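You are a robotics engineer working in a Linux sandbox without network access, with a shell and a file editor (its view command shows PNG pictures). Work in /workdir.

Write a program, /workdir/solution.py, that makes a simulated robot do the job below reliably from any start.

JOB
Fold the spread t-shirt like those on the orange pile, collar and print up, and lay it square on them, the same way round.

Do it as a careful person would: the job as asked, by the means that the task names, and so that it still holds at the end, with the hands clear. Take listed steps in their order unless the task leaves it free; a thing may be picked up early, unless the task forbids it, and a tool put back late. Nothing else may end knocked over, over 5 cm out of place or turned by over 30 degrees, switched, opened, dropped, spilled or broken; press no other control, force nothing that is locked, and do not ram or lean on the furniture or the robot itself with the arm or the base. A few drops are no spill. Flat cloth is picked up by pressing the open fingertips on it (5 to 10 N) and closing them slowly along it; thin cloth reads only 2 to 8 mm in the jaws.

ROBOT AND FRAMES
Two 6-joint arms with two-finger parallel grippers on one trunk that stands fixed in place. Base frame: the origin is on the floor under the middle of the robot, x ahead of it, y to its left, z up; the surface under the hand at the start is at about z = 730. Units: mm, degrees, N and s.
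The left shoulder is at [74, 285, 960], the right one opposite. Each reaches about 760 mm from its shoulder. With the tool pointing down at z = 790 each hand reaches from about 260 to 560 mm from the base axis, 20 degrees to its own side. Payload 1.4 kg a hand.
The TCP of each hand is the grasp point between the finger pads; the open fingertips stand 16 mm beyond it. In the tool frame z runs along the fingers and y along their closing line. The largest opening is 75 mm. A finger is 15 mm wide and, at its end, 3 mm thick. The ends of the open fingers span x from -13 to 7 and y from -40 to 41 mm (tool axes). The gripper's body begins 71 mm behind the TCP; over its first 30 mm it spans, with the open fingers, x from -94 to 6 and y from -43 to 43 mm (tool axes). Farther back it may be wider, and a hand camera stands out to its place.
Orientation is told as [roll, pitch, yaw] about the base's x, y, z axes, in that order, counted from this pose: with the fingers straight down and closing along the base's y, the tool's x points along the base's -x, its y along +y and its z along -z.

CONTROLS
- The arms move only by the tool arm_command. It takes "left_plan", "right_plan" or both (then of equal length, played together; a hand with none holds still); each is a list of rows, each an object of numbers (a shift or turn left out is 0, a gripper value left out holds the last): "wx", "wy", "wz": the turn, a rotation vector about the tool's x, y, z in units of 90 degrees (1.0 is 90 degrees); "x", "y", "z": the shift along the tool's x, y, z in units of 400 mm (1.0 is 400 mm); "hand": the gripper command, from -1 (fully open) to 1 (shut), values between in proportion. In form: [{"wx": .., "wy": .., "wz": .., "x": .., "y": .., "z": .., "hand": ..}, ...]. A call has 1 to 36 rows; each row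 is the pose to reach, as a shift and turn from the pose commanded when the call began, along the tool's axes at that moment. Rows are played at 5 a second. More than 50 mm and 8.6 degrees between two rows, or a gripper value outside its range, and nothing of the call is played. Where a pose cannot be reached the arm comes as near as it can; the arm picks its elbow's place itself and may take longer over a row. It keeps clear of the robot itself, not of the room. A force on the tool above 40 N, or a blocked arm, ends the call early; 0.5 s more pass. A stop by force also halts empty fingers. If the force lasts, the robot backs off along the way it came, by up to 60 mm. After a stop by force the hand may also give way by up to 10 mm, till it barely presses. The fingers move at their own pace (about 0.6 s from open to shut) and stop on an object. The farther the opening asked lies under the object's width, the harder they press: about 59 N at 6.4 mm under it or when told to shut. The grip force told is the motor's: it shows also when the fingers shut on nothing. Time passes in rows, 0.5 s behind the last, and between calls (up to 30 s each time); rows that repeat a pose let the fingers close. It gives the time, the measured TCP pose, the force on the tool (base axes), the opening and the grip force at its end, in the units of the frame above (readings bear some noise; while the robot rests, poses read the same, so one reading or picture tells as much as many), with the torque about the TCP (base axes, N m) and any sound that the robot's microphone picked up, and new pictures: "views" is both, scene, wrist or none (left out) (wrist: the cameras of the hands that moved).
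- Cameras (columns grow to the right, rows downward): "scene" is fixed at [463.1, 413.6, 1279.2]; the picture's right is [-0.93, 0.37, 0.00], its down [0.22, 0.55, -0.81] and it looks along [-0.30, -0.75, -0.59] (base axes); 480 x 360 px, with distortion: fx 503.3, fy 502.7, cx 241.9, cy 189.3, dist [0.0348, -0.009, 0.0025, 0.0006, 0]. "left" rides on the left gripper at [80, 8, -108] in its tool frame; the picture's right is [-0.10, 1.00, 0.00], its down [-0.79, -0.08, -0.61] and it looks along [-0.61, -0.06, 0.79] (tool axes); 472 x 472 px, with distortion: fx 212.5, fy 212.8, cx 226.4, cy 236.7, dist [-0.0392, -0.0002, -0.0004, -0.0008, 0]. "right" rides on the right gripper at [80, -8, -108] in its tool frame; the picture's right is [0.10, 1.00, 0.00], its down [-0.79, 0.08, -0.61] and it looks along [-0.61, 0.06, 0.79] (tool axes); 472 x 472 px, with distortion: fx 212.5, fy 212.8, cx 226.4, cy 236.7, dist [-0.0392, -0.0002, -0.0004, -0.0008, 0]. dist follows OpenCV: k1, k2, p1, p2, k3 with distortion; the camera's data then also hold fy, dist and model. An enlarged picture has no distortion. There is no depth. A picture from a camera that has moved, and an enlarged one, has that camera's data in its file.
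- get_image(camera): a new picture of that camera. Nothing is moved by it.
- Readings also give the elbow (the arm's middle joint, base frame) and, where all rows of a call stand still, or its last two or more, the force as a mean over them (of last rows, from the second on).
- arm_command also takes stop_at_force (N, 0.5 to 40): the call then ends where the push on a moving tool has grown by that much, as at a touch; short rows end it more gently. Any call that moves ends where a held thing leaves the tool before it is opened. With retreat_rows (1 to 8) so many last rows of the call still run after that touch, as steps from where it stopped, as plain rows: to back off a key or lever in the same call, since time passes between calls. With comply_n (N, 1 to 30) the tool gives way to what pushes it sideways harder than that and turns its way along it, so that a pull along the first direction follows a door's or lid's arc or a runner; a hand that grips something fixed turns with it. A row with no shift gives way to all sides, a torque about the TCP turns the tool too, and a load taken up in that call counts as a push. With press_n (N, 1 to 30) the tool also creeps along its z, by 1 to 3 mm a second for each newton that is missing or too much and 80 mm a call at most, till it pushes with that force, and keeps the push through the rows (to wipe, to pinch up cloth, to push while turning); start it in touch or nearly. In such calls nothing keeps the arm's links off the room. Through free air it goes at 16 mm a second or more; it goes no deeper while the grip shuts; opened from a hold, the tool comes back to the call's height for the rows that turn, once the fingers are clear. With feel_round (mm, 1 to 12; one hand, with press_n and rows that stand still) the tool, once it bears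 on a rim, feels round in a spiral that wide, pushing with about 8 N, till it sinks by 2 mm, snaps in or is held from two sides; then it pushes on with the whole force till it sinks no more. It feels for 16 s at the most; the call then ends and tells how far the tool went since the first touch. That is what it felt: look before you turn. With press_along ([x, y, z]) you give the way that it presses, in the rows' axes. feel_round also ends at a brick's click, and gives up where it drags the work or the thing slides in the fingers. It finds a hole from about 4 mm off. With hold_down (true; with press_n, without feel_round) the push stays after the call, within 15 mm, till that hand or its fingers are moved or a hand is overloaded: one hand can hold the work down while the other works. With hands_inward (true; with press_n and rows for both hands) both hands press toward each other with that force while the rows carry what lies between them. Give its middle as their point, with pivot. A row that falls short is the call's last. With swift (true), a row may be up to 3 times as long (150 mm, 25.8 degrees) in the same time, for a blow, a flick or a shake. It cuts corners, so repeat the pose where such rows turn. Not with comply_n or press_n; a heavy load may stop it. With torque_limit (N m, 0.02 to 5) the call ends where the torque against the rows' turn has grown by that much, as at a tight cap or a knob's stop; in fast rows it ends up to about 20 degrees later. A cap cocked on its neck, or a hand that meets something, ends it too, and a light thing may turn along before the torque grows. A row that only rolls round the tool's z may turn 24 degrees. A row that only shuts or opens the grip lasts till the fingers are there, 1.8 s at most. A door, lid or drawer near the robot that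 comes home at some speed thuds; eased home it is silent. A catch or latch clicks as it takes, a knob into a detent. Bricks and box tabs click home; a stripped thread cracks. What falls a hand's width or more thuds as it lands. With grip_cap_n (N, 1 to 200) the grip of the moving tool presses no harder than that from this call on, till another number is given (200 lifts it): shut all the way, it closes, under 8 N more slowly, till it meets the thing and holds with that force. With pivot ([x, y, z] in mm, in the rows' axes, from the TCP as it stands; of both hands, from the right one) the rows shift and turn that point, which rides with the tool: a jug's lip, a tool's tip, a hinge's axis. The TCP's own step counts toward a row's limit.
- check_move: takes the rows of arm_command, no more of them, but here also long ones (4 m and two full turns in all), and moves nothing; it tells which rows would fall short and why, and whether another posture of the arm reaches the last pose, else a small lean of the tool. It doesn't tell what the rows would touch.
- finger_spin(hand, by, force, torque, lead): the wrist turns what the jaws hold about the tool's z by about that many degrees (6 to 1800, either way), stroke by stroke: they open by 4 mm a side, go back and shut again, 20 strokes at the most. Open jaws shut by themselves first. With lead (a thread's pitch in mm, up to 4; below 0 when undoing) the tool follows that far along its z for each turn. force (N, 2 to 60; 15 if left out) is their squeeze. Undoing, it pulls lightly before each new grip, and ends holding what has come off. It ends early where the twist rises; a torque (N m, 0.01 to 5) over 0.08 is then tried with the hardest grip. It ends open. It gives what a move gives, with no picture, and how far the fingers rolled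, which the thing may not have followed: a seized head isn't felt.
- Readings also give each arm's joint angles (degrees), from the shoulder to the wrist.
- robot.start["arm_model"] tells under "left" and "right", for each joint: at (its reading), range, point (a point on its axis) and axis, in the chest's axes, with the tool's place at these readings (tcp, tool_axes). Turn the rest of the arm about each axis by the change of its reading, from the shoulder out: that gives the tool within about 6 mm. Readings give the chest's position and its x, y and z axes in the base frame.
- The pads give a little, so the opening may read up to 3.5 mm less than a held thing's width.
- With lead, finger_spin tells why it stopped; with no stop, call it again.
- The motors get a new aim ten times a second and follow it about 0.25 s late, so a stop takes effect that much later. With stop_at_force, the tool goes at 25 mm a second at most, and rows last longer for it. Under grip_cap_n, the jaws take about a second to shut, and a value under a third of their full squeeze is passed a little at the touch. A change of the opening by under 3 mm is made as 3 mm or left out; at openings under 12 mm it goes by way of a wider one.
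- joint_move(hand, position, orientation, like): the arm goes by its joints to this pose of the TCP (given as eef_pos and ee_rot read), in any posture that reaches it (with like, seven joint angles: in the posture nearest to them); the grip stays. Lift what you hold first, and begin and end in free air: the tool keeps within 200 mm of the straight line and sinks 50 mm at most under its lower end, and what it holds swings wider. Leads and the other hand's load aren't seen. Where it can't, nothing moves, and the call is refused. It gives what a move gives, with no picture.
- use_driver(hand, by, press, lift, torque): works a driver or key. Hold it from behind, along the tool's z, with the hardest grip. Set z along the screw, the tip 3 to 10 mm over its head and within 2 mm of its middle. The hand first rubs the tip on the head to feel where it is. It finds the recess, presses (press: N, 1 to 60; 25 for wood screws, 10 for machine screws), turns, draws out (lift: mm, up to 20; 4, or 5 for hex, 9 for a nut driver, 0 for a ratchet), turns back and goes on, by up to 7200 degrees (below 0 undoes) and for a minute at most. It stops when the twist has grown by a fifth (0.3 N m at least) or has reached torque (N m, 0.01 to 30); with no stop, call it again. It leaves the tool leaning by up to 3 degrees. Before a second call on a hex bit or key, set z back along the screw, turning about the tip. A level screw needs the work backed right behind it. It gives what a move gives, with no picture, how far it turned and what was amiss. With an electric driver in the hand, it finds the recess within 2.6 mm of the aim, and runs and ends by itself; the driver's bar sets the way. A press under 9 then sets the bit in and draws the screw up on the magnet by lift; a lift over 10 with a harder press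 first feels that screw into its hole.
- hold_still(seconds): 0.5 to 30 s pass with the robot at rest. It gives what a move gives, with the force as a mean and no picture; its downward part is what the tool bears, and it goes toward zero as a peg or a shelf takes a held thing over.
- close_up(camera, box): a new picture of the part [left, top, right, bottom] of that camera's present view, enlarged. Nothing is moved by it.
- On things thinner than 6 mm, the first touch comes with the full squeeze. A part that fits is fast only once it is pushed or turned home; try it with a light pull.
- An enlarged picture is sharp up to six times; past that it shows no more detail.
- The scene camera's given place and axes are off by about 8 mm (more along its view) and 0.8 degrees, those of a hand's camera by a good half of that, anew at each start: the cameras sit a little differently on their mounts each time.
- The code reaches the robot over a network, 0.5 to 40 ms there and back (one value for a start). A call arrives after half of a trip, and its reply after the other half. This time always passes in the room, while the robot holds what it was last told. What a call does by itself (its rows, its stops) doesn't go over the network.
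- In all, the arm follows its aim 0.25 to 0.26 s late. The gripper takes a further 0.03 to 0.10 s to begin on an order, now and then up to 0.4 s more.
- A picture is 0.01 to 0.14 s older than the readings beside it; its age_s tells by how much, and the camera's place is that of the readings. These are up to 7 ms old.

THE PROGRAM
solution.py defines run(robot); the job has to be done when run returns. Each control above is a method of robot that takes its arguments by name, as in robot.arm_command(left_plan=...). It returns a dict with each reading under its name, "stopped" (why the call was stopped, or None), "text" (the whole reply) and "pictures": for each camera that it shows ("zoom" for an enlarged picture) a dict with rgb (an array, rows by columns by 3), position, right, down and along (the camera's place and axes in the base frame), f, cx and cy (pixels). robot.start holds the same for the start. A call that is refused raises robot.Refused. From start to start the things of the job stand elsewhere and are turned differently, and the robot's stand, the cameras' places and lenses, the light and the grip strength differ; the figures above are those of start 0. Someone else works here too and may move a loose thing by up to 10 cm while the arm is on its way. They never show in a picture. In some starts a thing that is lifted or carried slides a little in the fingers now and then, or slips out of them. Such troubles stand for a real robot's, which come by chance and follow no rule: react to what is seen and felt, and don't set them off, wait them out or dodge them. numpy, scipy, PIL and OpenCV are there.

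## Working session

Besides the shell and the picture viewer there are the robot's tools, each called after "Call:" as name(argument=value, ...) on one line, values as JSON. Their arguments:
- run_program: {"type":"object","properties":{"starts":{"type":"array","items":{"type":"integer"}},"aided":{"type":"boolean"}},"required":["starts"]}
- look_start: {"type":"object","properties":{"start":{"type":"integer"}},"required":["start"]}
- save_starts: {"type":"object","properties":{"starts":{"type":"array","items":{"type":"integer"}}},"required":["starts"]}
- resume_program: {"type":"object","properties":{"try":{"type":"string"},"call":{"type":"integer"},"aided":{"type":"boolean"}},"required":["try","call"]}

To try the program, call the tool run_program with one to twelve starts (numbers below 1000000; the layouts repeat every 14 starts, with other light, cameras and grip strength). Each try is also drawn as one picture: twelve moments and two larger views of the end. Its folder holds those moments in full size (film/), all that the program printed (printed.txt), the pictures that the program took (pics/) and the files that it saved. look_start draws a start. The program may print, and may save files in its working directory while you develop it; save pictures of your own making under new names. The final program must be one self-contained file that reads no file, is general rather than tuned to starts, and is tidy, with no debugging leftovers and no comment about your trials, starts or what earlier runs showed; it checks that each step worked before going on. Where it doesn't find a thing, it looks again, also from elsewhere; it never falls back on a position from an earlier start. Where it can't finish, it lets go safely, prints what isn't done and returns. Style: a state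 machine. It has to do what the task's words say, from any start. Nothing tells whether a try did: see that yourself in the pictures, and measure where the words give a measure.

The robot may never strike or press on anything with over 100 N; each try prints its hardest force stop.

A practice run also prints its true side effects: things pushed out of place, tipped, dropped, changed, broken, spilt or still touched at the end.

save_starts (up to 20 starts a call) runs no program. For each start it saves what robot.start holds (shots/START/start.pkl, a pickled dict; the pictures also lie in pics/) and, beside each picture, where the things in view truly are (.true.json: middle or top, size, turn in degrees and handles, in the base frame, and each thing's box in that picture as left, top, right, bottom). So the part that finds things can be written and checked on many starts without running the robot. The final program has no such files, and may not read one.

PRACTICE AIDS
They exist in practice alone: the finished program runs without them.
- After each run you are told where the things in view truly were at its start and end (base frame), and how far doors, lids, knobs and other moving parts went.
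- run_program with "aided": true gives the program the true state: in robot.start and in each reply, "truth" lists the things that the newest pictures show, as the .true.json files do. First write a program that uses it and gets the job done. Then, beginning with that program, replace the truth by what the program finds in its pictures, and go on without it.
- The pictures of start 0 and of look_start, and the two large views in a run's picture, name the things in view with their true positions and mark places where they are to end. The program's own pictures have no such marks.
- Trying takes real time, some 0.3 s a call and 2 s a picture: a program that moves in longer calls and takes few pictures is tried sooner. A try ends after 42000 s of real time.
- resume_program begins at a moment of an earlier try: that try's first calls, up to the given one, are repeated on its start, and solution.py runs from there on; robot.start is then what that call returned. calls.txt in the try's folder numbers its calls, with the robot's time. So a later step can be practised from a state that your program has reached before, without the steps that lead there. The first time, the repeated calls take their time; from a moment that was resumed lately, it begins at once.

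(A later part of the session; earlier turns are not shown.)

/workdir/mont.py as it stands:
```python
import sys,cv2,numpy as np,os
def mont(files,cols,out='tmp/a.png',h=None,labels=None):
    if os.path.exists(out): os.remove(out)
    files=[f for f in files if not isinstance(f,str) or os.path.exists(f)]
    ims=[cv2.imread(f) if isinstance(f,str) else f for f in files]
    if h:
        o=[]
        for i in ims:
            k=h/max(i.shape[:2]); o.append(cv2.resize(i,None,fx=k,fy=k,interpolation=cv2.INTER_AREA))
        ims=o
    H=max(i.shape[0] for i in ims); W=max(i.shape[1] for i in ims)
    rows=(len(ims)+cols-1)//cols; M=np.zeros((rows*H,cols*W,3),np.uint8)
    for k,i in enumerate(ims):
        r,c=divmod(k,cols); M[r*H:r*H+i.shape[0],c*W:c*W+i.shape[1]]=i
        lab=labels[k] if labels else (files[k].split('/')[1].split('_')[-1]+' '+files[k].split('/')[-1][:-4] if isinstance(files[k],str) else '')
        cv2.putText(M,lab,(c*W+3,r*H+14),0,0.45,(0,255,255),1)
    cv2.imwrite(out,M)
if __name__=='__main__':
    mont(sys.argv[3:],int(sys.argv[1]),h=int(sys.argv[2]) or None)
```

```bash
cd /workdir; cat p5_job.py
```

```text
# ---------------------------------------------------------------- the job

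PILE_TOP = TABLE + 60
WIDTH, DEPTH = 174.0, 198.0
FOLD = WIDTH / 2
FLIP_GRIPS = {"left": (368.0, FOLD + 5), "right": (60.0, FOLD + 5)}
FLIP_OPENING = 50.0
READY_ANGLE = 42.0
WORK_Y = 85.0
HANG = (222.0, 1045.0)
LAY = [(245.0, 1022.0), (400.0, 895.0), (510.0, 785.0), (552.0, 748.0)]
MIDDLE = np.array([185.0, 0.0])
GYRATION = 140.0
DRAG_SPOTS = [(50, 35), (60, 100), (100, 160), (125, 195), (170, 115), (235, 115), (300, 115), (365, 115), (365, 40)]


def dragged(pose, spots, moves, steps=8):
    """Middle and direction of the spread shirt after a fingertip has dragged each spot by each move."""
    finger, middle = np.array(spots, float), np.tile(place(pose, MIDDLE), (len(spots), 1))
    angle, step = np.full(len(spots), pose[2]), moves / steps
    for _ in range(steps):
        arm = finger - middle
        spin = (arm[:, 0] * step[:, 1] - arm[:, 1] * step[:, 0]) / (GYRATION ** 2 + (arm ** 2).sum(1))
        c, s = np.cos(spin), np.sin(spin)
        finger = finger + step
        middle = finger - np.c_[c * arm[:, 0] - s * arm[:, 1], s * arm[:, 0] + c * arm[:, 1]]
        angle = angle + np.degrees(spin)
    return middle, angle


class Job:
    def __init__(self, robot):
        self.hands = Hands(robot)
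        self.arms = self.hands.arms
        self.first = self.hands.views(robot.start)
        self.shape = self.shirt = self.pile = self.pile_middle = None

    # ------------------------------------------------------------ seeing

    def look_at(self, sights):
        """Pictures from each hand's (point, yaw, distance)."""
        poses = {side: self.arms[side].viewing(*sight) for side, sight in sights.items()}
        self.hands.go(poses, dict.fromkeys(poses, OPEN), rest=1)
        return self.hands.look(*poses)

    def overview(self, middle, distance=400.0):
        y = float(np.clip(middle[1], -60, 120))
        return self.look_at({"left": (at((middle[0], y + 150), CLOTH), -10, distance),
                             "right": (at((middle[0], y - 150), CLOTH), 10, distance)}) + self.hands.look("scene")

    def find_spread(self, views, angles=range(-180, 180, 6)):
        pose, score = search(views, mirrored(PATTERN), CLOTH, angles)
        pose, _, agree, _ = fit(spread_shape, pose, [40, 40, 10], views, rough=20.0)
        self.note("spread", pose, score, agree)
        self.shape, self.shirt = spread_shape, pose
        return score

    def note(self, *things):
        pass

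    def survey(self):
        views = self.overview((440, 30))
        self.find_spread(self.first + views)
        middle = place(self.shirt, MIDDLE)
        x, y = float(np.clip(middle[0], 380, 480)), float(np.clip(middle[1], -60, 120))
        views += self.look_at({"left": (at((x, y + 130), CLOTH), -70, 340), "right": (at((x, y - 130), CLOTH), 70, 340)})
        views += self.look_at({"left": (at((x + 60, y + 150), CLOTH), 35, 280),
                               "right": (at((x - 40, y - 150), CLOTH), -30, 280)})
        self.shirt, errors, agree, strain = fit(spread_shape, self.shirt, [40, 40, 10], self.first + views, learn=True)
        self.note("calibrated", self.shirt, agree, strain, *errors.values())
        for arm, error in errors.items():
            arm.error = error
            arm.goal = arm.pose
        self.find_pile()
        return "shift"

    def find_pile(self):
        self.hands.go({"right": PARK["right"]}, {"right": OPEN}, rest=1)
        views = self.hands.look("right", "scene")
        for view in views:
            view.ignore(*self.shape(self.shirt))
        square = np.array([(-1, -1), (1, -1), (1, 1), (-1, 1)]) * 90.0
        pose, score = search(views, square, TABLE + 50, range(0, 90, 10))
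        self.pile_middle = pose[:2]
        self.note("pile", pose, score)

    def measure_pile(self):
        views = []
        for yaw, distance in ((0, 340), (-50, 270)):
            views += self.look_at({"right": (at(self.pile_middle, PILE_TOP), yaw, distance)})
        for view in views:
            view.ignore(*self.shape(self.shirt))
        form = np.array([187, 166, PILE_TOP - 4])
        pose, score = search(views[:1], folded_shape(np.r_[0, 0, 0, form])[0], form[2], range(0, 360, 10), 6.0)
        middle = place(pose, (form[0] / 2, 0))
        ink = views[0].ink(middle, PILE_TOP)
        angle = pose[2] + 90 * np.round(wrap(bearing(ink - middle) - pose[2]) / 90)
        guess = np.r_[middle - heading(angle) * form[0] / 2, wrap(angle), form]
        self.pile, _, agree, _ = fit(folded_shape, guess, [20, 20, 10, 10, 10, 2], views)
        self.pile_middle = place(self.pile, (self.pile[3] / 2, 0))
        self.note("pile", self.pile, score, agree, ink - middle)

    def track(self, views, spread=(25, 25, 5)):
        """Fit the shirt's pose anew, its form kept."""
        form = self.shirt[3:]
        pose, _, agree, _ = fit(lambda p: self.shape(np.r_[p, form]), self.shirt[:3], spread, views)
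        return np.r_[pose, form], agree

    # ------------------------------------------------------------ handling

    def touches(self, spots, z, shirts=None):
        """Each hand's pose for its (uv, yaw) on the shirt."""
        poses = {}
        for side, (uv, yaw) in spots.items():
            shirt = shirts[side] if shirts else self.shirt
            poses[side] = self.arms[side].touching(at(place(shirt, uv), z), wrap(shirt[2] + yaw))
        return poses if all(poses.values()) else None

    def approach(self, spots, z, openings, force):
        """Press each hand on its (uv, yaw) of the shirt, checking from just above that it still lies there."""
        poses = self.touches(spots, z)
        if not poses:
            raise Trouble("the shirt lies out of reach")
        self.hands.move({side: [self.arms[side].holding(p + R @ FINGERTIP + UP * lift, R) for lift in (HOVER + 40, HOVER)]
                         for side, (p, R) in poses.items()}, dict.fromkeys(poses, OPEN), rest=1)
        views = self.hands.look(*poses)
        shirts = {}
        for side, view in zip(poses, views):
            shirts[side], agree = self.track([view], (7, 7, 1.5))
            self.note("hover", side, shirts[side][:3], agree, place(shirts[side], spots[side][0]) - place(self.shirt, spots[side][0]))
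        poses = self.touches(spots, z, shirts) or poses
        self.hands.go({side: raised(pose, 45) for side, pose in poses.items()}, openings)
        self.hands.press(poses, force)
        self.hands.look(*poses)
        return poses

    def pinch(self, openings, slides=None):
        """Close the pressed fingers along the cloth, each hand sliding as told meanwhile."""
        shares = np.linspace(0, 1, 6)[1:]
        paths = {}
        for side in openings:
            arm, slide = self.arms[side], at(slides[side], 0) if slides else np.zeros(3)
            paths[side] = [(arm.told[0] + slide * share, arm.told[1]) for share in shares]
            arm.goal = arm.goal[0] + slide, arm.goal[1]
        self.hands.send(paths, {side: width * (1 - shares) for side, width in openings.items()})
        self.hands.grip(dict.fromkeys(openings, SHUT))
        self.hands.look(*openings)
        if any(self.arms[side].opening < 1.0 for side in openings):
            raise Trouble("the fingers did not catch the cloth")

    def take_edges(self, edges, z=CLOTH):
        """Take the cloth by its edge: one finger bears on it, the other sweeps the edge in from the table."""
        def poses_for(points):
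            return {side: self.arms[side].touching(at(points[side] + outward[side] * (EDGE_OPENING / 2 - edge.bite), CLOTH),
                                                   wrap(self.shirt[2] + edge.yaw)) for side, edge in edges.items()}

        outward = {side: heading(self.shirt[2] + edge.outward) for side, edge in edges.items()}
        points = {side: place(self.shirt, edge.uv) for side, edge in edges.items()}
        poses = poses_for(points)
        if not all(poses.values()):
            raise Trouble("the shirt lies out of reach")
        self.hands.move({side: [self.arms[side].holding(p + R @ FINGERTIP + UP * lift, R) for lift in (HOVER + 40, HOVER)]
                         for side, (p, R) in poses.items()}, dict.fromkeys(poses, OPEN), rest=1)
        for side, view in zip(poses, self.hands.look(*poses)):
            shirt, agree = self.track([view], (7, 7, 1.5))
            beyond = view.border(place(shirt, edges[side].uv), outward[side], z)
            self.note("hover", side, agree, place(shirt, edges[side].uv) - points[side], beyond)
            points[side] = place(shirt, edges[side].uv) + outward[side] * (beyond or 0)
        poses = {side: pose or poses[side] for side, pose in poses_for(points).items()}
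        openings = dict.fromkeys(edges, EDGE_OPENING)
        self.hands.go({side: raised(pose, 50) for side, pose in poses.items()}, openings)
        self.hands.press(poses, PINCH_FORCE)
        self.hands.look(*poses)
        self.pinch(openings, {side: -outward[side] * EDGE_OPENING / 2 for side in edges})

    def release(self, sides, opening=45.0, away=(0, 0)):
        self.hands.look(*sides, "scene")
        self.hands.grip(dict.fromkeys(sides, opening))
        goals = {side: self.arms[side].goal for side in sides}
        self.hands.move({side: [self.arms[side].holding(p + R @ FINGERTIP + at(away, lift), R) for lift in (35, 110)]
                         for side, (p, R) in goals.items()}, step=30.0)

    # ------------------------------------------------------------ states

    def ready(self):
        poses = self.touches({side: (uv, 0) for side, uv in FLIP_GRIPS.items()}, CLOTH)
        return bool(poses and gap(self.arms, poses) > 45 and all(R[2, 2] < -0.92 for _, R in poses.values()))

    def shift(self):
        self.find_spread(self.overview(place(self.shirt, MIDDLE)), self.shirt[2] + np.arange(-60, 61, 6))
        if self.ready():
            return "flip"
        middle = place(self.shirt, MIDDLE)
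        goal = np.array([np.clip(middle[0], 445, 470), max(np.clip(middle[1], 0, 100), self.pile_middle[1] + 360)])
        spots = np.array([(u, v * sign) for u, v in DRAG_SPOTS for sign in (1, -1)], float)
        moves = np.array([heading(a) * d for a in range(0, 360, 10) for d in range(40, 281, 20)])
        uv, move = np.repeat(spots, len(moves), 0), np.tile(moves, (len(spots), 1))
        xy = place(self.shirt, uv)
        ends, angles = dragged(self.shirt, xy, move)
        length = np.linalg.norm(move, axis=1)
        pushing = ((mirrored(PATTERN)[:, None] - uv) * local(np.r_[0, 0, self.shirt[2]], move)).sum(2).max(0) / length
        cost = ((((ends - goal) / [18, 45]) ** 2).sum(1) + (wrap(angles - READY_ANGLE) / 7) ** 2
                + (length / 120) ** 2 + (pushing / 90) ** 2)
        for k in np.argsort(cost)[:400]:
            for side, arm in self.arms.items():
                yaw = bearing(xy[k] + move[k] / 2 - arm.base[:2])
                route = [arm.touching(at(xy[k] + move[k] * share, CLOTH), yaw, 34) for share in (0, 0.5, 1)]
                if all(route) and min(p[0] for p, _ in route) > 265:
                    self.note("drag", side, uv[k], move[k], ends[k], angles[k], cost[k])
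                    self.drag(side, route)
                    self.shirt = np.r_[place(np.r_[ends[k], angles[k]], -MIDDLE), angles[k]]
                    return "shift"
        raise Trouble("the shirt cannot be slid within reach")

    def drag(self, side, route):
        other = SIDES[side == "left"]
        self.hands.go({side: raised(route[0], HOVER), other: PARK[other]}, {side: SHUT})
        self.hands.press({side: route[0]}, 4.0)
        arm = self.arms[side]
        depth = arm.told[0][2] - arm.nudged(*route[0], -arm.error[:6])[0][2]
        told = [arm.nudged(*raised(pose, depth), -arm.error[:6]) for pose in route[1:]]
        self.hands.send(subdivide({side: arm.told}, {side: told}, 22.0, 7.5))
        arm.goal = route[-1]
        self.hands.go({side: raised(route[-1], HOVER)}, step=35.0)

    def flip(self):
        openings = dict.fromkeys(SIDES, FLIP_OPENING)
        self.approach({side: (uv, 0) for side, uv in FLIP_GRIPS.items()}, CLOTH, openings, PINCH_FORCE)
        self.pinch(openings)
        left, right = (self.arms[side].tip[:2] for side in SIDES)
        middle, angle, half = (left + right) / 2, bearing(left - right), np.linalg.norm(left - right) / 2 + 1.5

        def carry(stations, **pace):
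            self.hands.move({side: [self.arms[side].holding(at(xy + sign * half * heading(yaw), z), tool(yaw))
                                    for xy, z, yaw in stations] for side, sign in zip(SIDES, (1, -1))}, **pace)

        hang = np.array([HANG[0], WORK_Y + 15])
        carry([(middle, 790, angle)], step=25.0)
        carry([(middle + (hang - middle) * share, z, angle + (90 - angle) * spun)
               for share, z, spun in ((0, 900, 0.2), (0.2, 1000, 0.6), (0.5, HANG[1], 0.9), (1, HANG[1], 1))], step=32.0, rest=2)
        self.hands.look("scene")
        carry([(np.array([x, hang[1]]), z, 90) for x, z in LAY], step=27.0)
        self.release(SIDES)
        self.shape = flipped_shape
        self.shirt = np.array([LAY[-1][0] + 22 - FOLD, hang[1] - 215, 90, FOLD, FOLD])
        return "side"

    def side(self):
        views = self.overview((400, WORK_Y))
        self.shirt, _, agree, _ = fit(flipped_shape, self.shirt, [30, 30, 8, 15, 15], views, rough=20.0)
        self.note("flipped", self.shirt, agree)
        top, bottom = WIDTH - self.shirt[3], WIDTH - 6 - self.shirt[4]
        self.take_edges(SIDE_EDGES)
        routes = {}
        for side, edge in SIDE_EDGES.items():
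            u, v = edge.uv - heading(edge.outward) * edge.bite
            fold = top + (bottom - top) * u / LENGTH + 4
            routes[side] = [self.arms[side].holding(
                at(place(self.shirt, (u, fold + (v - fold) * np.cos(a))), CLOTH + 14 * a / np.pi + max(v - fold, 35) * 0.75 * np.sin(a)),
                tool(self.shirt[2] + edge.yaw * np.cos(a))) for a in np.radians([40, 65, 90, 115, 140, 160, 180])]
        self.hands.move(routes, step=25.0)
        self.release(SIDES, 36.0, -heading(self.shirt[2] + 90) * 15)
        self.shape, self.shirt = strip_shape, np.r_[self.shirt, top, bottom]
        return ENDING

    def measure_strip(self):
        views = self.overview((470, WORK_Y))
        self.shirt, _, agree, _ = fit(strip_shape, self.shirt, [20, 20, 5, 8, 8, 20, 20], views, rough=20.0)
        self.note("strip", self.shirt, agree)
        return (self.shirt[5:7] - self.shirt[3:5]) / 2

    def halve(self):
        top, bottom = self.measure_strip()
        self.hands.go({"right": PARK["right"]})
        self.take_edges({"left": COLLAR})
        held, arm = COLLAR.uv[0] + COLLAR.bite, self.arms["left"]
        fold = DEPTH + 8.5
        self.hands.move({"left": [arm.holding(
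            at(place(self.shirt, (fold - (fold - held) * np.cos(a), (bottom - top) * a / np.pi)),
               CLOTH + 20 * a / np.pi + (fold - held) * HALVE_ARC * np.sin(a)), tool(self.shirt[2] - 90, 0, -HALVE_ROLL * a / np.pi))
            for a in np.radians([25, 45, 65, 90, 115, 140, 160, 180])]}, step=27.0)
        self.release(["left"], 36.0, heading(self.shirt[2]) * 20)
        self.shape = folded_shape
        self.shirt = np.r_[place(self.shirt, (2 * fold, bottom)), self.shirt[2] - 180, DEPTH, WIDTH, TABLE + 12]
        return "carry"

    def carry(self):
        self.measure_pile()
        views = self.overview(place(self.shirt, (DEPTH / 2, 0)) - (20, 0), 360.0)
        self.shirt, _, agree, _ = fit(folded_shape, self.shirt, [25, 25, 6, 20, 20, 2], views, rough=20.0)
        self.note("bundle", self.shirt, agree)
        self.hands.go({"left": PARK["left"]})
        arm, yaw, out = self.arms["right"], self.shirt[2] + 90, heading(self.shirt[2])
        if BITE_ROLL:
            edge = place(self.shirt, (self.shirt[3], 0))
            across = tool(yaw, 0, BITE_ROLL)[:, 1] * OPEN / 2
            pose = arm.touching(at(edge + out * 15, TABLE + 1) + across, yaw, roll=BITE_ROLL)
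            self.hands.move({"right": [arm.holding(pose[0] + UP * 110, pose[1]), raised(pose, 45)]})
            self.hands.press({"right": pose}, 3.0)
            self.hands.look("right")
            shift = at(-out * 35, 0)
            self.hands.send({"right": [(arm.told[0] + shift * k, arm.told[1]) for k in (0.33, 0.66, 1)]})
            self.hands.look("right")
            shares = np.linspace(0, 1, 6)[1:]
            self.hands.send({"right": [(arm.told[0] - across * k, arm.told[1]) for k in shares]}, {"right": OPEN * (1 - shares)})
            self.hands.grip({"right": SHUT})
            self.hands.look("right")
            arm.goal = arm.pose
        else:
            self.take_edges({"right": Edge(np.array([self.shirt[3], 0]), 0, 90, 28)}, TABLE + 15)
        start, end_yaw = arm.tip[:2], yaw + wrap(self.pile[2] - self.shirt[2])
        route = [(start + out * 25, TABLE + 25, 0), (place(self.pile, (-105, -160)), TABLE + 35, 0.1),
                 (place(self.pile, (-125, -50)), TABLE + 50, 0.55), (place(self.pile, (-90, 0)), TABLE + STEP_LIFT * 0.8, 0.95),
                 (place(self.pile, (-20, 0)), TABLE + STEP_LIFT, 1)]
        self.hands.move({"right": [arm.holding(at(xy, z), tool(yaw + (end_yaw - yaw) * k, 0, BITE_ROLL)) for xy, z, k in route]},
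                        step=28.0)
        self.hands.look("scene", "right")
        end = self.pile[3] - 12
        lay = [(40, STEP_LIFT - 62), (110, 35), (end - 20, 22), (end, 16)]
        self.hands.move({"right": [arm.holding(at(place(self.pile, (u, 0)), PILE_TOP + z), tool(end_yaw, 0, BITE_ROLL))
                                   for u, z in lay]}, step=20.0)
        self.release(["right"], 40.0, heading(self.pile[2]) * 20)
        return "inspect"

    def drape(self):
        self.measure_pile()
        self.measure_strip()
        self.hands.go({"left": PARK["left"]})
        self.take_edges({"right": COLLAR})
        arm, yaw, back = self.arms["right"], self.shirt[2] - 90, -heading(self.shirt[2])
        held = COLLAR.uv[0] + COLLAR.bite
        start, end_yaw = arm.tip[:2], yaw + wrap(self.pile[2] - self.shirt[2] - 180)
        route = [(start + back * 15, TABLE + 40, 0), (start + back * 60, TABLE + 170, 0),
                 (place(self.pile, (-70, -90)), DRAPE_HIGH - 30, 0.3), (place(self.pile, (-75, 0)), DRAPE_HIGH, 0.85),
                 (place(self.pile, (-20, 0)), DRAPE_HIGH, 1)]
        self.hands.move({"right": [arm.holding(at(xy, z), tool(yaw + (end_yaw - yaw) * k)) for xy, z, k in route]}, step=30.0)
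        self.hands.look("scene", "right")
        near = self.pile[3]
        self.hands.move({"right": [arm.holding(at(place(self.pile, (u, 0)), z), tool(end_yaw))
                                   for u, z in ((near / 2, (DRAPE_HIGH + PILE_TOP + 165) / 2), (near + 20, PILE_TOP + 165))]}, step=25.0)
        self.hands.look("scene", "right")
        radius = near + 5 - held
        self.hands.move({"right": [arm.holding(at(place(self.pile, (near + radius * np.cos(a), 0)),
                                                  PILE_TOP + 20 * a / np.pi + radius * 0.85 * np.sin(a)), tool(end_yaw))
                                   for a in np.radians([100, 120, 140, 160, 180])]}, step=22.0)
        self.release(["right"], 36.0, -heading(self.pile[2]) * 20)
        return "inspect"

    def inspect(self):
        for yaw, distance in ((0, 340), (-50, 270)):
            self.look_at({"right": (at(self.pile_middle, PILE_TOP), yaw, distance)})
        self.hands.look("scene")
        return None


Edge = namedtuple("Edge", "uv outward yaw bite")
EDGE_OPENING = 50.0
SIDE_EDGES = {"left": Edge(np.array([370.0, HALF_BODY]), 90, 0, 27), "right": Edge(np.array([130.0, 221.4]), 58, -32, 30)}
COLLAR = Edge(np.array([15.0, 0.0]), 180, -90, 28)
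ENDING, HALVE_ARC, HALVE_ROLL, BITE_ROLL, STEP_LIFT, DRAPE_HIGH = "halve", 0.8, 30.0, 40.0, 110.0, 1050.0


def run(robot):
    job, state = Job(robot), "survey"
    while state:
        state = getattr(job, state)()
```

Call:
run_program(starts=[0,1,2,3,4,5,6,7,8,9,10], aided=true)

```text
start 0: the program ran to its end; ended at 127 s after 109 calls; force stops 0; side effects: none; picture: runs/010_start0/film.png
truly, at the start (base frame, mm): orange t-shirt middle [420.0, -46.0, 732.0], its own corners (two of the hem, then the upper outer ends) [[610.0, -215.0, 732.0], [639.0, 84.0, 733.0], [342.0, 193.0, 733.0], [297.0, -265.0, 733.0]], the middle of its top edge [241.0, -28.0, 732.0], 100% lying open; folded orange t-shirt middle [312.0, -521.0, 781.0], turned -90.0 degrees; folded orange t-shirt middle [318.0, -523.0, 760.0], turned -89.0 degrees; folded orange t-shirt middle [312.0, -518.0, 740.0], turned -91.0 degrees
truly, at the end (base frame, mm): orange t-shirt middle [342.0, -485.0, 797.0], its own corners (two of the hem, then the upper outer ends) [[462.0, -402.0, 734.0], [480.0, -439.0, 738.0], [280.0, -454.0, 822.0], [222.0, -433.0, 761.0]], the middle of its top edge [363.0, -527.0, 825.0], 31% lying open; folded orange t-shirt middle [312.0, -521.0, 781.0], turned -90.0 degrees; folded orange t-shirt middle [318.0, -523.0, 760.0], turned -89.0 degrees; folded orange t-shirt middle [312.0, -518.0, 740.0], turned -91.0 degrees
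end None t=127 real=1738

start 1: the program ran to its end; ended at 146 s after 125 calls; force stops 0; side effects: none; picture: runs/010_start1/film.png
truly, at the start (base frame, mm): orange t-shirt middle [494.0, 42.0, 732.0], its own corners (two of the hem, then the upper outer ends) [[702.0, -105.0, 732.0], [697.0, 196.0, 732.0], [389.0, 270.0, 733.0], [397.0, -190.0, 733.0]], the middle of its top edge [314.0, 39.0, 732.0], 100% lying open; folded orange t-shirt middle [412.0, -371.0, 781.0], turned -90.0 degrees; folded orange t-shirt middle [418.0, -373.0, 760.0], turned -89.0 degrees; folded orange t-shirt middle [412.0, -368.0, 740.0], turned -91.0 degrees
truly, at the end (base frame, mm): orange t-shirt middle [370.0, -376.0, 804.0], its own corners (two of the hem, then the upper outer ends) [[489.0, -365.0, 802.0], [489.0, -408.0, 803.0], [385.0, -333.0, 805.0], [373.0, -384.0, 796.0]], the middle of its top edge [445.0, -389.0, 805.0], 29% lying open; folded orange t-shirt middle [412.0, -371.0, 781.0], turned -90.0 degrees; folded orange t-shirt middle [418.0, -373.0, 760.0], turned -89.0 degrees; folded orange t-shirt middle [412.0, -368.0, 740.0], turned -91.0 degrees
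end None t=146 real=2175

start 2: the program ran to its end; ended at 122 s after 110 calls; force stops 0; side effects: none; picture: runs/010_start2/film.png
truly, at the start (base frame, mm): orange t-shirt middle [397.0, 90.0, 732.0], its own corners (two of the hem, then the upper outer ends) [[622.0, -29.0, 732.0], [578.0, 269.0, 732.0], [264.0, 303.0, 733.0], [331.0, -152.0, 733.0]], the middle of its top edge [219.0, 64.0, 732.0], 100% lying open; folded orange t-shirt middle [312.0, -321.0, 781.0], turned -90.0 degrees; folded orange t-shirt middle [318.0, -323.0, 760.0], turned -89.0 degrees; folded orange t-shirt middle [312.0, -318.0, 740.0], turned -91.0 degrees
truly, at the end (base frame, mm): orange t-shirt middle [351.0, -303.0, 796.0], its own corners (two of the hem, then the upper outer ends) [[472.0, -226.0, 737.0], [480.0, -259.0, 744.0], [323.0, -304.0, 824.0], [276.0, -228.0, 775.0]], the middle of its top edge [372.0, -314.0, 815.0], 31% lying open; folded orange t-shirt middle [312.0, -321.0, 781.0], turned -90.0 degrees; folded orange t-shirt middle [318.0, -323.0, 760.0], turned -89.0 degrees; folded orange t-shirt middle [312.0, -318.0, 740.0], turned -91.0 degrees
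end None t=122 real=1698

start 3: the program ran to its end; ended at 138 s after 124 calls; force stops 0; side effects: none; picture: runs/010_start3/film.png
truly, at the start (base frame, mm): orange t-shirt middle [526.0, 87.0, 732.0], its own corners (two of the hem, then the upper outer ends) [[709.0, -90.0, 732.0], [750.0, 209.0, 732.0], [458.0, 329.0, 733.0], [395.0, -127.0, 733.0]], the middle of its top edge [348.0, 112.0, 732.0], 100% lying open; folded orange t-shirt middle [412.0, -321.0, 781.0], turned -90.0 degrees; folded orange t-shirt middle [418.0, -323.0, 760.0], turned -89.0 degrees; folded orange t-shirt middle [412.0, -318.0, 740.0], turned -91.0 degrees
truly, at the end (base frame, mm): orange t-shirt middle [399.0, -294.0, 802.0], its own corners (two of the hem, then the upper outer ends) [[497.0, -230.0, 797.0], [517.0, -278.0, 800.0], [393.0, -243.0, 805.0], [391.0, -337.0, 800.0]], the middle of its top edge [477.0, -263.0, 800.0], 26% lying open; folded orange t-shirt middle [411.0, -322.0, 781.0], turned -90.0 degrees; folded orange t-shirt middle [418.0, -323.0, 760.0], turned -89.0 degrees; folded orange t-shirt middle [412.0, -318.0, 740.0], turned -91.0 degrees
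end None t=138 real=1941

start 4: the program ran to its end; ended at 127 s after 109 calls; force stops 0; side effects: none; picture: runs/010_start4/film.png
truly, at the start (base frame, mm): orange t-shirt middle [416.0, -57.0, 732.0], its own corners (two of the hem, then the upper outer ends) [[636.0, -185.0, 732.0], [604.0, 115.0, 733.0], [291.0, 162.0, 733.0], [340.0, -296.0, 733.0]], the middle of its top edge [237.0, -76.0, 732.0], 100% lying open; folded orange t-shirt middle [312.0, -471.0, 781.0], turned -90.0 degrees; folded orange t-shirt middle [318.0, -473.0, 760.0], turned -89.0 degrees; folded orange t-shirt middle [312.0, -468.0, 740.0], turned -91.0 degrees
truly, at the end (base frame, mm): orange t-shirt middle [342.0, -471.0, 798.0], its own corners (two of the hem, then the upper outer ends) [[475.0, -457.0, 734.0], [469.0, -491.0, 735.0], [219.0, -519.0, 795.0], [357.0, -414.0, 810.0]], the middle of its top edge [364.0, -468.0, 812.0], 30% lying open; folded orange t-shirt middle [312.0, -471.0, 781.0], turned -90.0 degrees; folded orange t-shirt middle [318.0, -473.0, 760.0], turned -89.0 degrees; folded orange t-shirt middle [312.0, -468.0, 740.0], turned -91.0 degrees
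end None t=127 real=1723

start 5: the program ran to its end; ended at 146 s after 129 calls; force stops 0; side effects: none; picture: runs/010_start5/film.png
truly, at the start (base frame, mm): orange t-shirt middle [509.0, 101.0, 732.0], its own corners (two of the hem, then the upper outer ends) [[728.0, -29.0, 732.0], [699.0, 271.0, 732.0], [386.0, 321.0, 733.0], [431.0, -138.0, 733.0]], the middle of its top edge [330.0, 84.0, 732.0], 100% lying open; folded orange t-shirt middle [412.0, -371.0, 781.0], turned -90.0 degrees; folded orange t-shirt middle [418.0, -373.0, 760.0], turned -89.0 degrees; folded orange t-shirt middle [412.0, -368.0, 740.0], turned -91.0 degrees
truly, at the end (base frame, mm): orange t-shirt middle [371.0, -366.0, 804.0], its own corners (two of the hem, then the upper outer ends) [[485.0, -345.0, 802.0], [486.0, -393.0, 799.0], [388.0, -327.0, 810.0], [351.0, -389.0, 798.0]], the middle of its top edge [456.0, -375.0, 799.0], 27% lying open; folded orange t-shirt middle [412.0, -371.0, 781.0], turned -90.0 degrees; folded orange t-shirt middle [418.0, -373.0, 760.0], turned -89.0 degrees; folded orange t-shirt middle [412.0, -368.0, 740.0], turned -91.0 degrees
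end None t=146 real=2085

start 6: the program ran to its end; ended at 133 s after 121 calls; force stops 0; side effects: none; picture: runs/010_start6/film.png
truly, at the start (base frame, mm): orange t-shirt middle [501.0, 123.0, 732.0], its own corners (two of the hem, then the upper outer ends) [[678.0, -60.0, 732.0], [729.0, 237.0, 732.0], [440.0, 366.0, 733.0], [363.0, -87.0, 733.0]], the middle of its top edge [324.0, 153.0, 732.0], 100% lying open; folded orange t-shirt middle [412.0, -321.0, 781.0], turned -90.0 degrees; folded orange t-shirt middle [418.0, -323.0, 760.0], turned -89.0 degrees; folded orange t-shirt middle [412.0, -318.0, 740.0], turned -91.0 degrees
truly, at the end (base frame, mm): orange t-shirt middle [436.0, -319.0, 798.0], its own corners (two of the hem, then the upper outer ends) [[569.0, -299.0, 734.0], [595.0, -356.0, 742.0], [337.0, -401.0, 792.0], [354.0, -229.0, 772.0]], the middle of its top edge [461.0, -319.0, 814.0], 33% lying open; folded orange t-shirt middle [412.0, -321.0, 781.0], turned -90.0 degrees; folded orange t-shirt middle [418.0, -323.0, 760.0], turned -89.0 degrees; folded orange t-shirt middle [412.0, -318.0, 740.0], turned -91.0 degrees
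end None t=132 real=1676

start 7: the program ran to its end; ended at 148 s after 125 calls; force stops 0; side effects: none; picture: runs/010_start7/film.png
truly, at the start (base frame, mm): orange t-shirt middle [429.0, 78.0, 732.0], its own corners (two of the hem, then the upper outer ends) [[627.0, -81.0, 732.0], [641.0, 219.0, 732.0], [338.0, 312.0, 733.0], [318.0, -148.0, 733.0]], the middle of its top edge [249.0, 86.0, 732.0], 100% lying open; folded orange t-shirt middle [312.0, -371.0, 781.0], turned -90.0 degrees; folded orange t-shirt middle [318.0, -373.0, 760.0], turned -89.0 degrees; folded orange t-shirt middle [312.0, -368.0, 740.0], turned -91.0 degrees
truly, at the end (base frame, mm): orange t-shirt middle [289.0, -350.0, 803.0], its own corners (two of the hem, then the upper outer ends) [[387.0, -290.0, 802.0], [406.0, -335.0, 799.0], [283.0, -303.0, 811.0], [259.0, -384.0, 796.0]], the middle of its top edge [367.0, -309.0, 801.0], 27% lying open; folded orange t-shirt middle [312.0, -371.0, 781.0], turned -90.0 degrees; folded orange t-shirt middle [318.0, -373.0, 760.0], turned -89.0 degrees; folded orange t-shirt middle [312.0, -368.0, 740.0], turned -91.0 degrees
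end None t=148 real=2088

start 8: the program ran to its end; ended at 148 s after 127 calls; force stops 0; side effects: none; picture: runs/010_start8/film.png
truly, at the start (base frame, mm): orange t-shirt middle [467.0, -4.0, 732.0], its own corners (two of the hem, then the upper outer ends) [[635.0, -195.0, 732.0], [700.0, 99.0, 732.0], [418.0, 242.0, 733.0], [319.0, -207.0, 733.0]], the middle of its top edge [291.0, 35.0, 732.0], 100% lying open; folded orange t-shirt middle [362.0, -421.0, 781.0], turned -90.0 degrees; folded orange t-shirt middle [368.0, -423.0, 760.0], turned -89.0 degrees; folded orange t-shirt middle [362.0, -418.0, 740.0], turned -91.0 degrees
truly, at the end (base frame, mm): orange t-shirt middle [335.0, -427.0, 804.0], its own corners (two of the hem, then the upper outer ends) [[445.0, -401.0, 801.0], [443.0, -450.0, 798.0], [359.0, -375.0, 805.0], [328.0, -438.0, 796.0]], the middle of its top edge [424.0, -422.0, 800.0], 27% lying open; folded orange t-shirt middle [344.0, -422.0, 781.0], turned -89.0 degrees; folded orange t-shirt middle [368.0, -423.0, 760.0], turned -89.0 degrees; folded orange t-shirt middle [362.0, -418.0, 740.0], turned -91.0 degrees
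end None t=148 real=2033

start 9: the program ran to its end; ended at 149 s after 125 calls; force stops 0; side effects: none; picture: runs/010_start9/film.png
truly, at the start (base frame, mm): orange t-shirt middle [432.0, -45.0, 732.0], its own corners (two of the hem, then the upper outer ends) [[616.0, -221.0, 732.0], [655.0, 78.0, 733.0], [362.0, 197.0, 733.0], [302.0, -260.0, 733.0]], the middle of its top edge [254.0, -21.0, 732.0], 100% lying open; folded orange t-shirt middle [312.0, -471.0, 781.0], turned -90.0 degrees; folded orange t-shirt middle [318.0, -473.0, 760.0], turned -89.0 degrees; folded orange t-shirt middle [312.0, -468.0, 740.0], turned -91.0 degrees
truly, at the end (base frame, mm): orange t-shirt middle [262.0, -467.0, 801.0], its own corners (two of the hem, then the upper outer ends) [[372.0, -449.0, 801.0], [380.0, -473.0, 803.0], [269.0, -419.0, 805.0], [236.0, -512.0, 799.0]], the middle of its top edge [344.0, -470.0, 798.0], 27% lying open; folded orange t-shirt middle [312.0, -471.0, 781.0], turned -90.0 degrees
end None t=149 real=2128

start 10: the program ran to its end; ended at 142 s after 128 calls; force stops 0; side effects: none; picture: runs/010_start10/film.png
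truly, at the start (base frame, mm): orange t-shirt middle [481.0, -89.0, 732.0], its own corners (two of the hem, then the upper outer ends) [[695.0, -227.0, 732.0], [677.0, 73.0, 732.0], [366.0, 134.0, 733.0], [394.0, -325.0, 733.0]], the middle of its top edge [301.0, -100.0, 732.0], 100% lying open; folded orange t-shirt middle [362.0, -521.0, 781.0], turned -90.0 degrees; folded orange t-shirt middle [368.0, -523.0, 760.0], turned -89.0 degrees; folded orange t-shirt middle [362.0, -518.0, 740.0], turned -91.0 degrees
truly, at the end (base frame, mm): orange t-shirt middle [343.0, -493.0, 802.0], its own corners (two of the hem, then the upper outer ends) [[433.0, -430.0, 790.0], [448.0, -443.0, 781.0], [330.0, -445.0, 809.0], [337.0, -513.0, 796.0]], the middle of its top edge [400.0, -452.0, 802.0], 25% lying open; folded orange t-shirt middle [336.0, -526.0, 781.0], turned -88.0 degrees; folded orange t-shirt middle [368.0, -523.0, 760.0], turned -89.0 degrees
end None t=142 real=2000
```

```bash
cd /workdir; cat stage.py show.py; ls runs/010_start1 | head -100
```

```text
# stage.py RUN STATE [res] [starts]: overhead picture from the overview taken in STATE
from show import *
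import re
run,state=sys.argv[1:3]; res=float(sys.argv[3]) if len(sys.argv)>3 else 1.3
ims=[];lab=[]
for d in sorted(glob.glob(f'runs/{run}_start*'),key=lambda d:int(d.split('start')[1])):
    if len(sys.argv)>4 and d.split('start')[1] not in sys.argv[4:]: continue
    fs=files(d[5:],'*_'+state+'_*')
    if not fs: continue
    if state=='inspect':
        v=load([f for f in fs if 'right' in f][0]); T=[t for t in v.d.get('truth',[]) if 'size' in t]
        pc=np.array(T[0]['centre'][:2]) if T else v.ground(np.array([[0,-.45,1]]),800)[0]
        im=top([v],805,pc[0]-160,pc[0]+150,pc[1]-150,pc[1]+150,res)
        c=pc+[-8,-4]; cv2.rectangle(im,(int((pc[1]+150-c[1]-84)/res),int((pc[0]+150-c[0]-94)/res)),(int((pc[1]+150-c[1]+84)/res),int((pc[0]+150-c[0]+94)/res)),(255,255,0))
    else:
        k=[i for i in range(len(fs)-2) if 'left' in fs[i] and 'right' in fs[i+1] and 'scene' in fs[i+2]]
        k=k[-1] if state=='shift' else k[0]
        vs=[load(f) for f in fs[k:k+2]]
        box={'shift':(180,740,-230,400),'side':(220,640,-200,320),'halve':(330,640,-200,320),'carry':(350,640,-200,130)}[state]
        im=top(vs,738,*box,res)
    ims.append(im); lab.append(d.split('start')[1])
mont(ims,max(1,min(len(ims),1300//ims[0].shape[1])),labels=lab)
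import pickle,glob,sys,os,cv2,numpy as np
from core import *
from mont import mont
np.set_printoptions(precision=1,suppress=True,linewidth=200)
_st=pickle.load(open('/workdir/shots/0/start.pkl','rb'))
def load(f,error=None):
    d=pickle.load(open(f,'rb')); pic=dict(d['pic'],rgb=cv2.imdecode(d['pic']['rgb'],1)[...,::-1].copy()); arm=None
    if d['cam'] in SIDES:
        arm=Arm(d['cam'],_st); arm.read(d)
        if error is not None: arm.error=error[d['cam']]
        elif 'error' in d: arm.error=d['error'][d['cam']]
    v=View(pic,arm); v.raw=pic['rgb']; v.d=d; v.name=f.split('/')[1].split('_start')[1]+' '+os.path.basename(f)[2:-4]; return v
def files(run,pat='*'): return sorted(glob.glob(f'/workdir/runs/{run}/v_{pat}.pkl'.replace('/workdir/','')))
def draw(v,shapes=(),edges=True):
    im=v.raw[...,::-1].copy()
    if edges and len(v.edge):
        for p in v.pixels(v.ground(v.edge,733),733): cv2.circle(im,(int(round(p[0])),int(round(p[1]))),1,(0,255,0),-1)
    for poly,z in shapes:
        pts=np.vstack([np.linspace(a,b,12) for a,b in zip(poly,np.roll(poly,-1,0))]); px=v.pixels(pts,z)
        for a,b in zip(px[:-1],px[1:]):
            if a[0]!=-9 and b[0]!=-9: cv2.line(im,tuple(np.round(a).astype(int).tolist()),tuple(np.round(b).astype(int).tolist()),(255,255,0),1)
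    return im
def top(views,z,x0,x1,y0,y1,res=1.0):
    """orthophoto, +x up, +y left; each point from the view that sees it most steeply"""
    xy=np.stack(np.meshgrid(np.arange(x1,x0,-res),np.arange(y1,y0,-res),indexing='ij'),-1).astype(float)
    out=np.zeros(xy.shape[:2]+(3,),np.uint8); best=np.full(xy.shape[:2],1e9)
    for v in views:
        px=v.pixels(xy,z); im=cv2.remap(v.raw,px[...,0],px[...,1],cv2.INTER_LINEAR); seen=cv2.remap(1-v.hidden,px[...,0],px[...,1],cv2.INTER_NEAREST)>0
        d=np.linalg.norm(xy-v.camera()[0][:2],axis=2); m=seen&(d<best); out[m]=im[m][:,::-1]; best[m]=d[m]
    return out
if __name__=='__main__':
    vs=[load(f) for a in sys.argv[3:] for f in files(*a.split(':'))]
    mont([v.raw[...,::-1] for v in vs],int(sys.argv[1]),h=int(sys.argv[2]) or None,labels=[v.name for v in vs])
calls.txt
core_used.py
film
film.png
log.txt
pics
printed.txt
solution.py
state_01_survey.pkl
state_02_shift.pkl
state_03_shift.pkl
state_04_flip.pkl
state_05_side.pkl
state_06_halve.pkl
state_07_carry.pkl
state_08_inspect.pkl
trace.pkl
v_000_start_scene.pkl
v_001_start_right.pkl
v_002_start_left.pkl
v_003_survey_left.pkl
v_004_survey_right.pkl
v_005_survey_scene.pkl
v_006_survey_left.pkl
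v_007_survey_right.pkl
v_008_survey_left.pkl
v_009_survey_right.pkl
v_010_survey_right.pkl
v_011_survey_scene.pkl
v_012_shift_left.pkl
v_013_shift_right.pkl
v_014_shift_scene.pkl
v_015_shift_left.pkl
v_016_shift_right.pkl
v_017_shift_scene.pkl
v_018_flip_left.pkl
v_019_flip_right.pkl
v_020_flip_left.pkl
v_021_flip_right.pkl
v_022_flip_left.pkl
v_023_flip_right.pkl
v_024_flip_scene.pkl
v_025_flip_left.pkl
v_026_flip_right.pkl
v_027_flip_scene.pkl
v_028_side_left.pkl
v_029_side_right.pkl
v_030_side_scene.pkl
v_031_side_left.pkl
v_032_side_right.pkl
v_033_side_left.pkl
v_034_side_right.pkl
v_035_side_left.pkl
v_036_side_right.pkl
v_037_side_left.pkl
v_038_side_right.pkl
v_039_side_scene.pkl
v_040_halve_left.pkl
v_041_halve_right.pkl
v_042_halve_scene.pkl
v_043_halve_left.pkl
v_044_halve_left.pkl
v_045_halve_left.pkl
v_046_halve_left.pkl
v_047_halve_scene.pkl
v_048_carry_right.pkl
v_049_carry_right.pkl
v_050_carry_left.pkl
v_051_carry_right.pkl
v_052_carry_scene.pkl
v_053_carry_right.pkl
v_054_carry_right.pkl
v_055_carry_right.pkl
v_056_carry_scene.pkl
v_057_carry_right.pkl
v_058_carry_right.pkl
v_059_carry_scene.pkl
v_060_inspect_right.pkl
v_061_inspect_right.pkl
v_062_inspect_scene.pkl
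```

View /workdir/runs/010_start1/film.png

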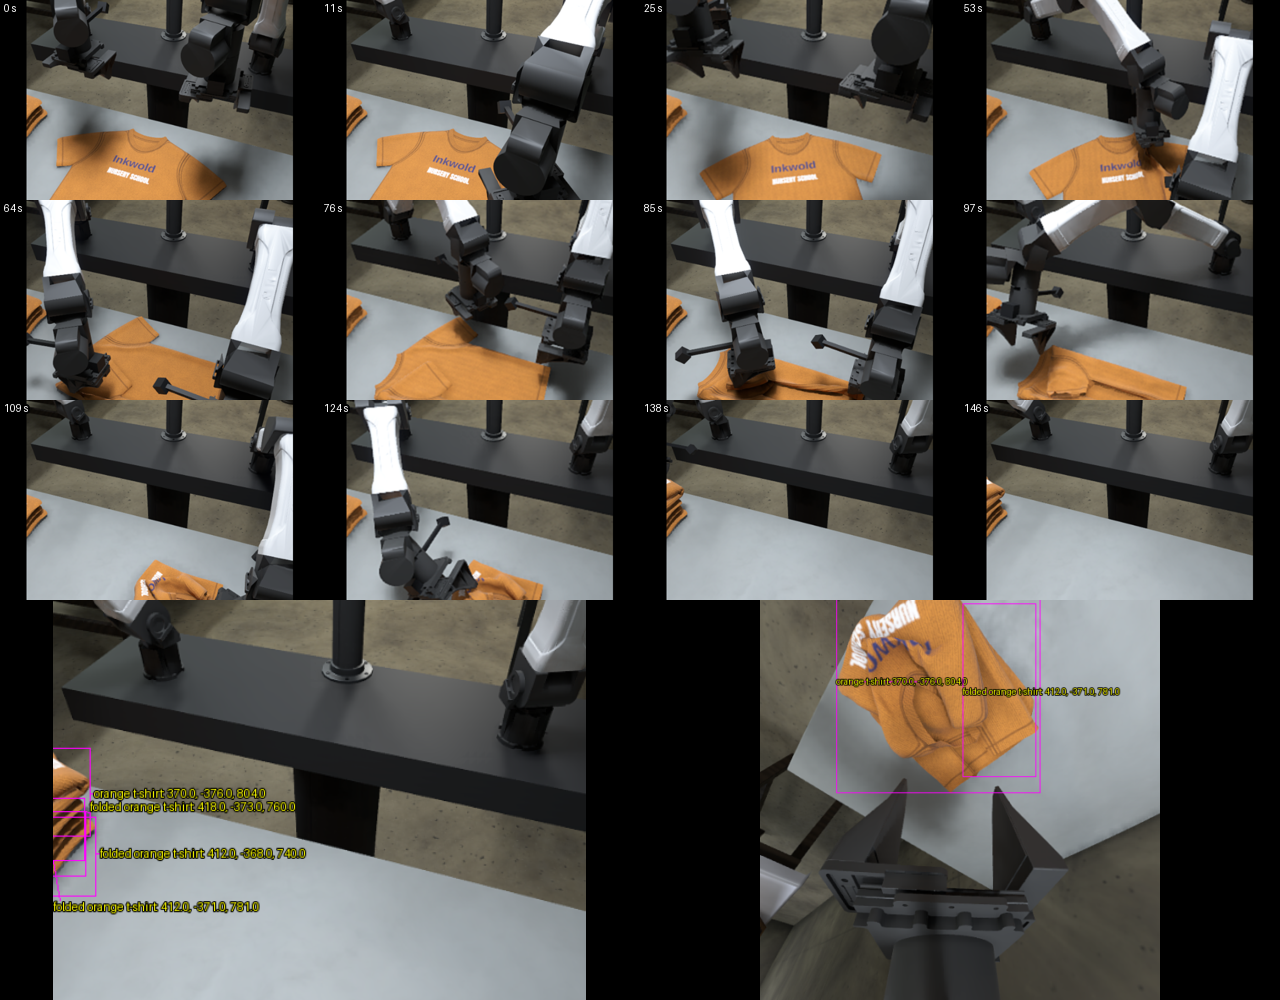

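```bash
cd /workdir; python stage.py 010 side 1.5; cp tmp/a.png tmp/s1.png; sed -i "s/'carry':(350,640,-200,130)/'carry':(330,640,0,350),'drape':(330,640,-200,320)/" stage.py; python stage.py 010 halve 1.25; cp tmp/a.png tmp/s2.png; python stage.py 010 carry 1.0; cp tmp/a.png tmp/s3.png; python stage.py 010 inspect 1.0; cp tmp/a.png tmp/s4.png
```

```text
(no output)
```

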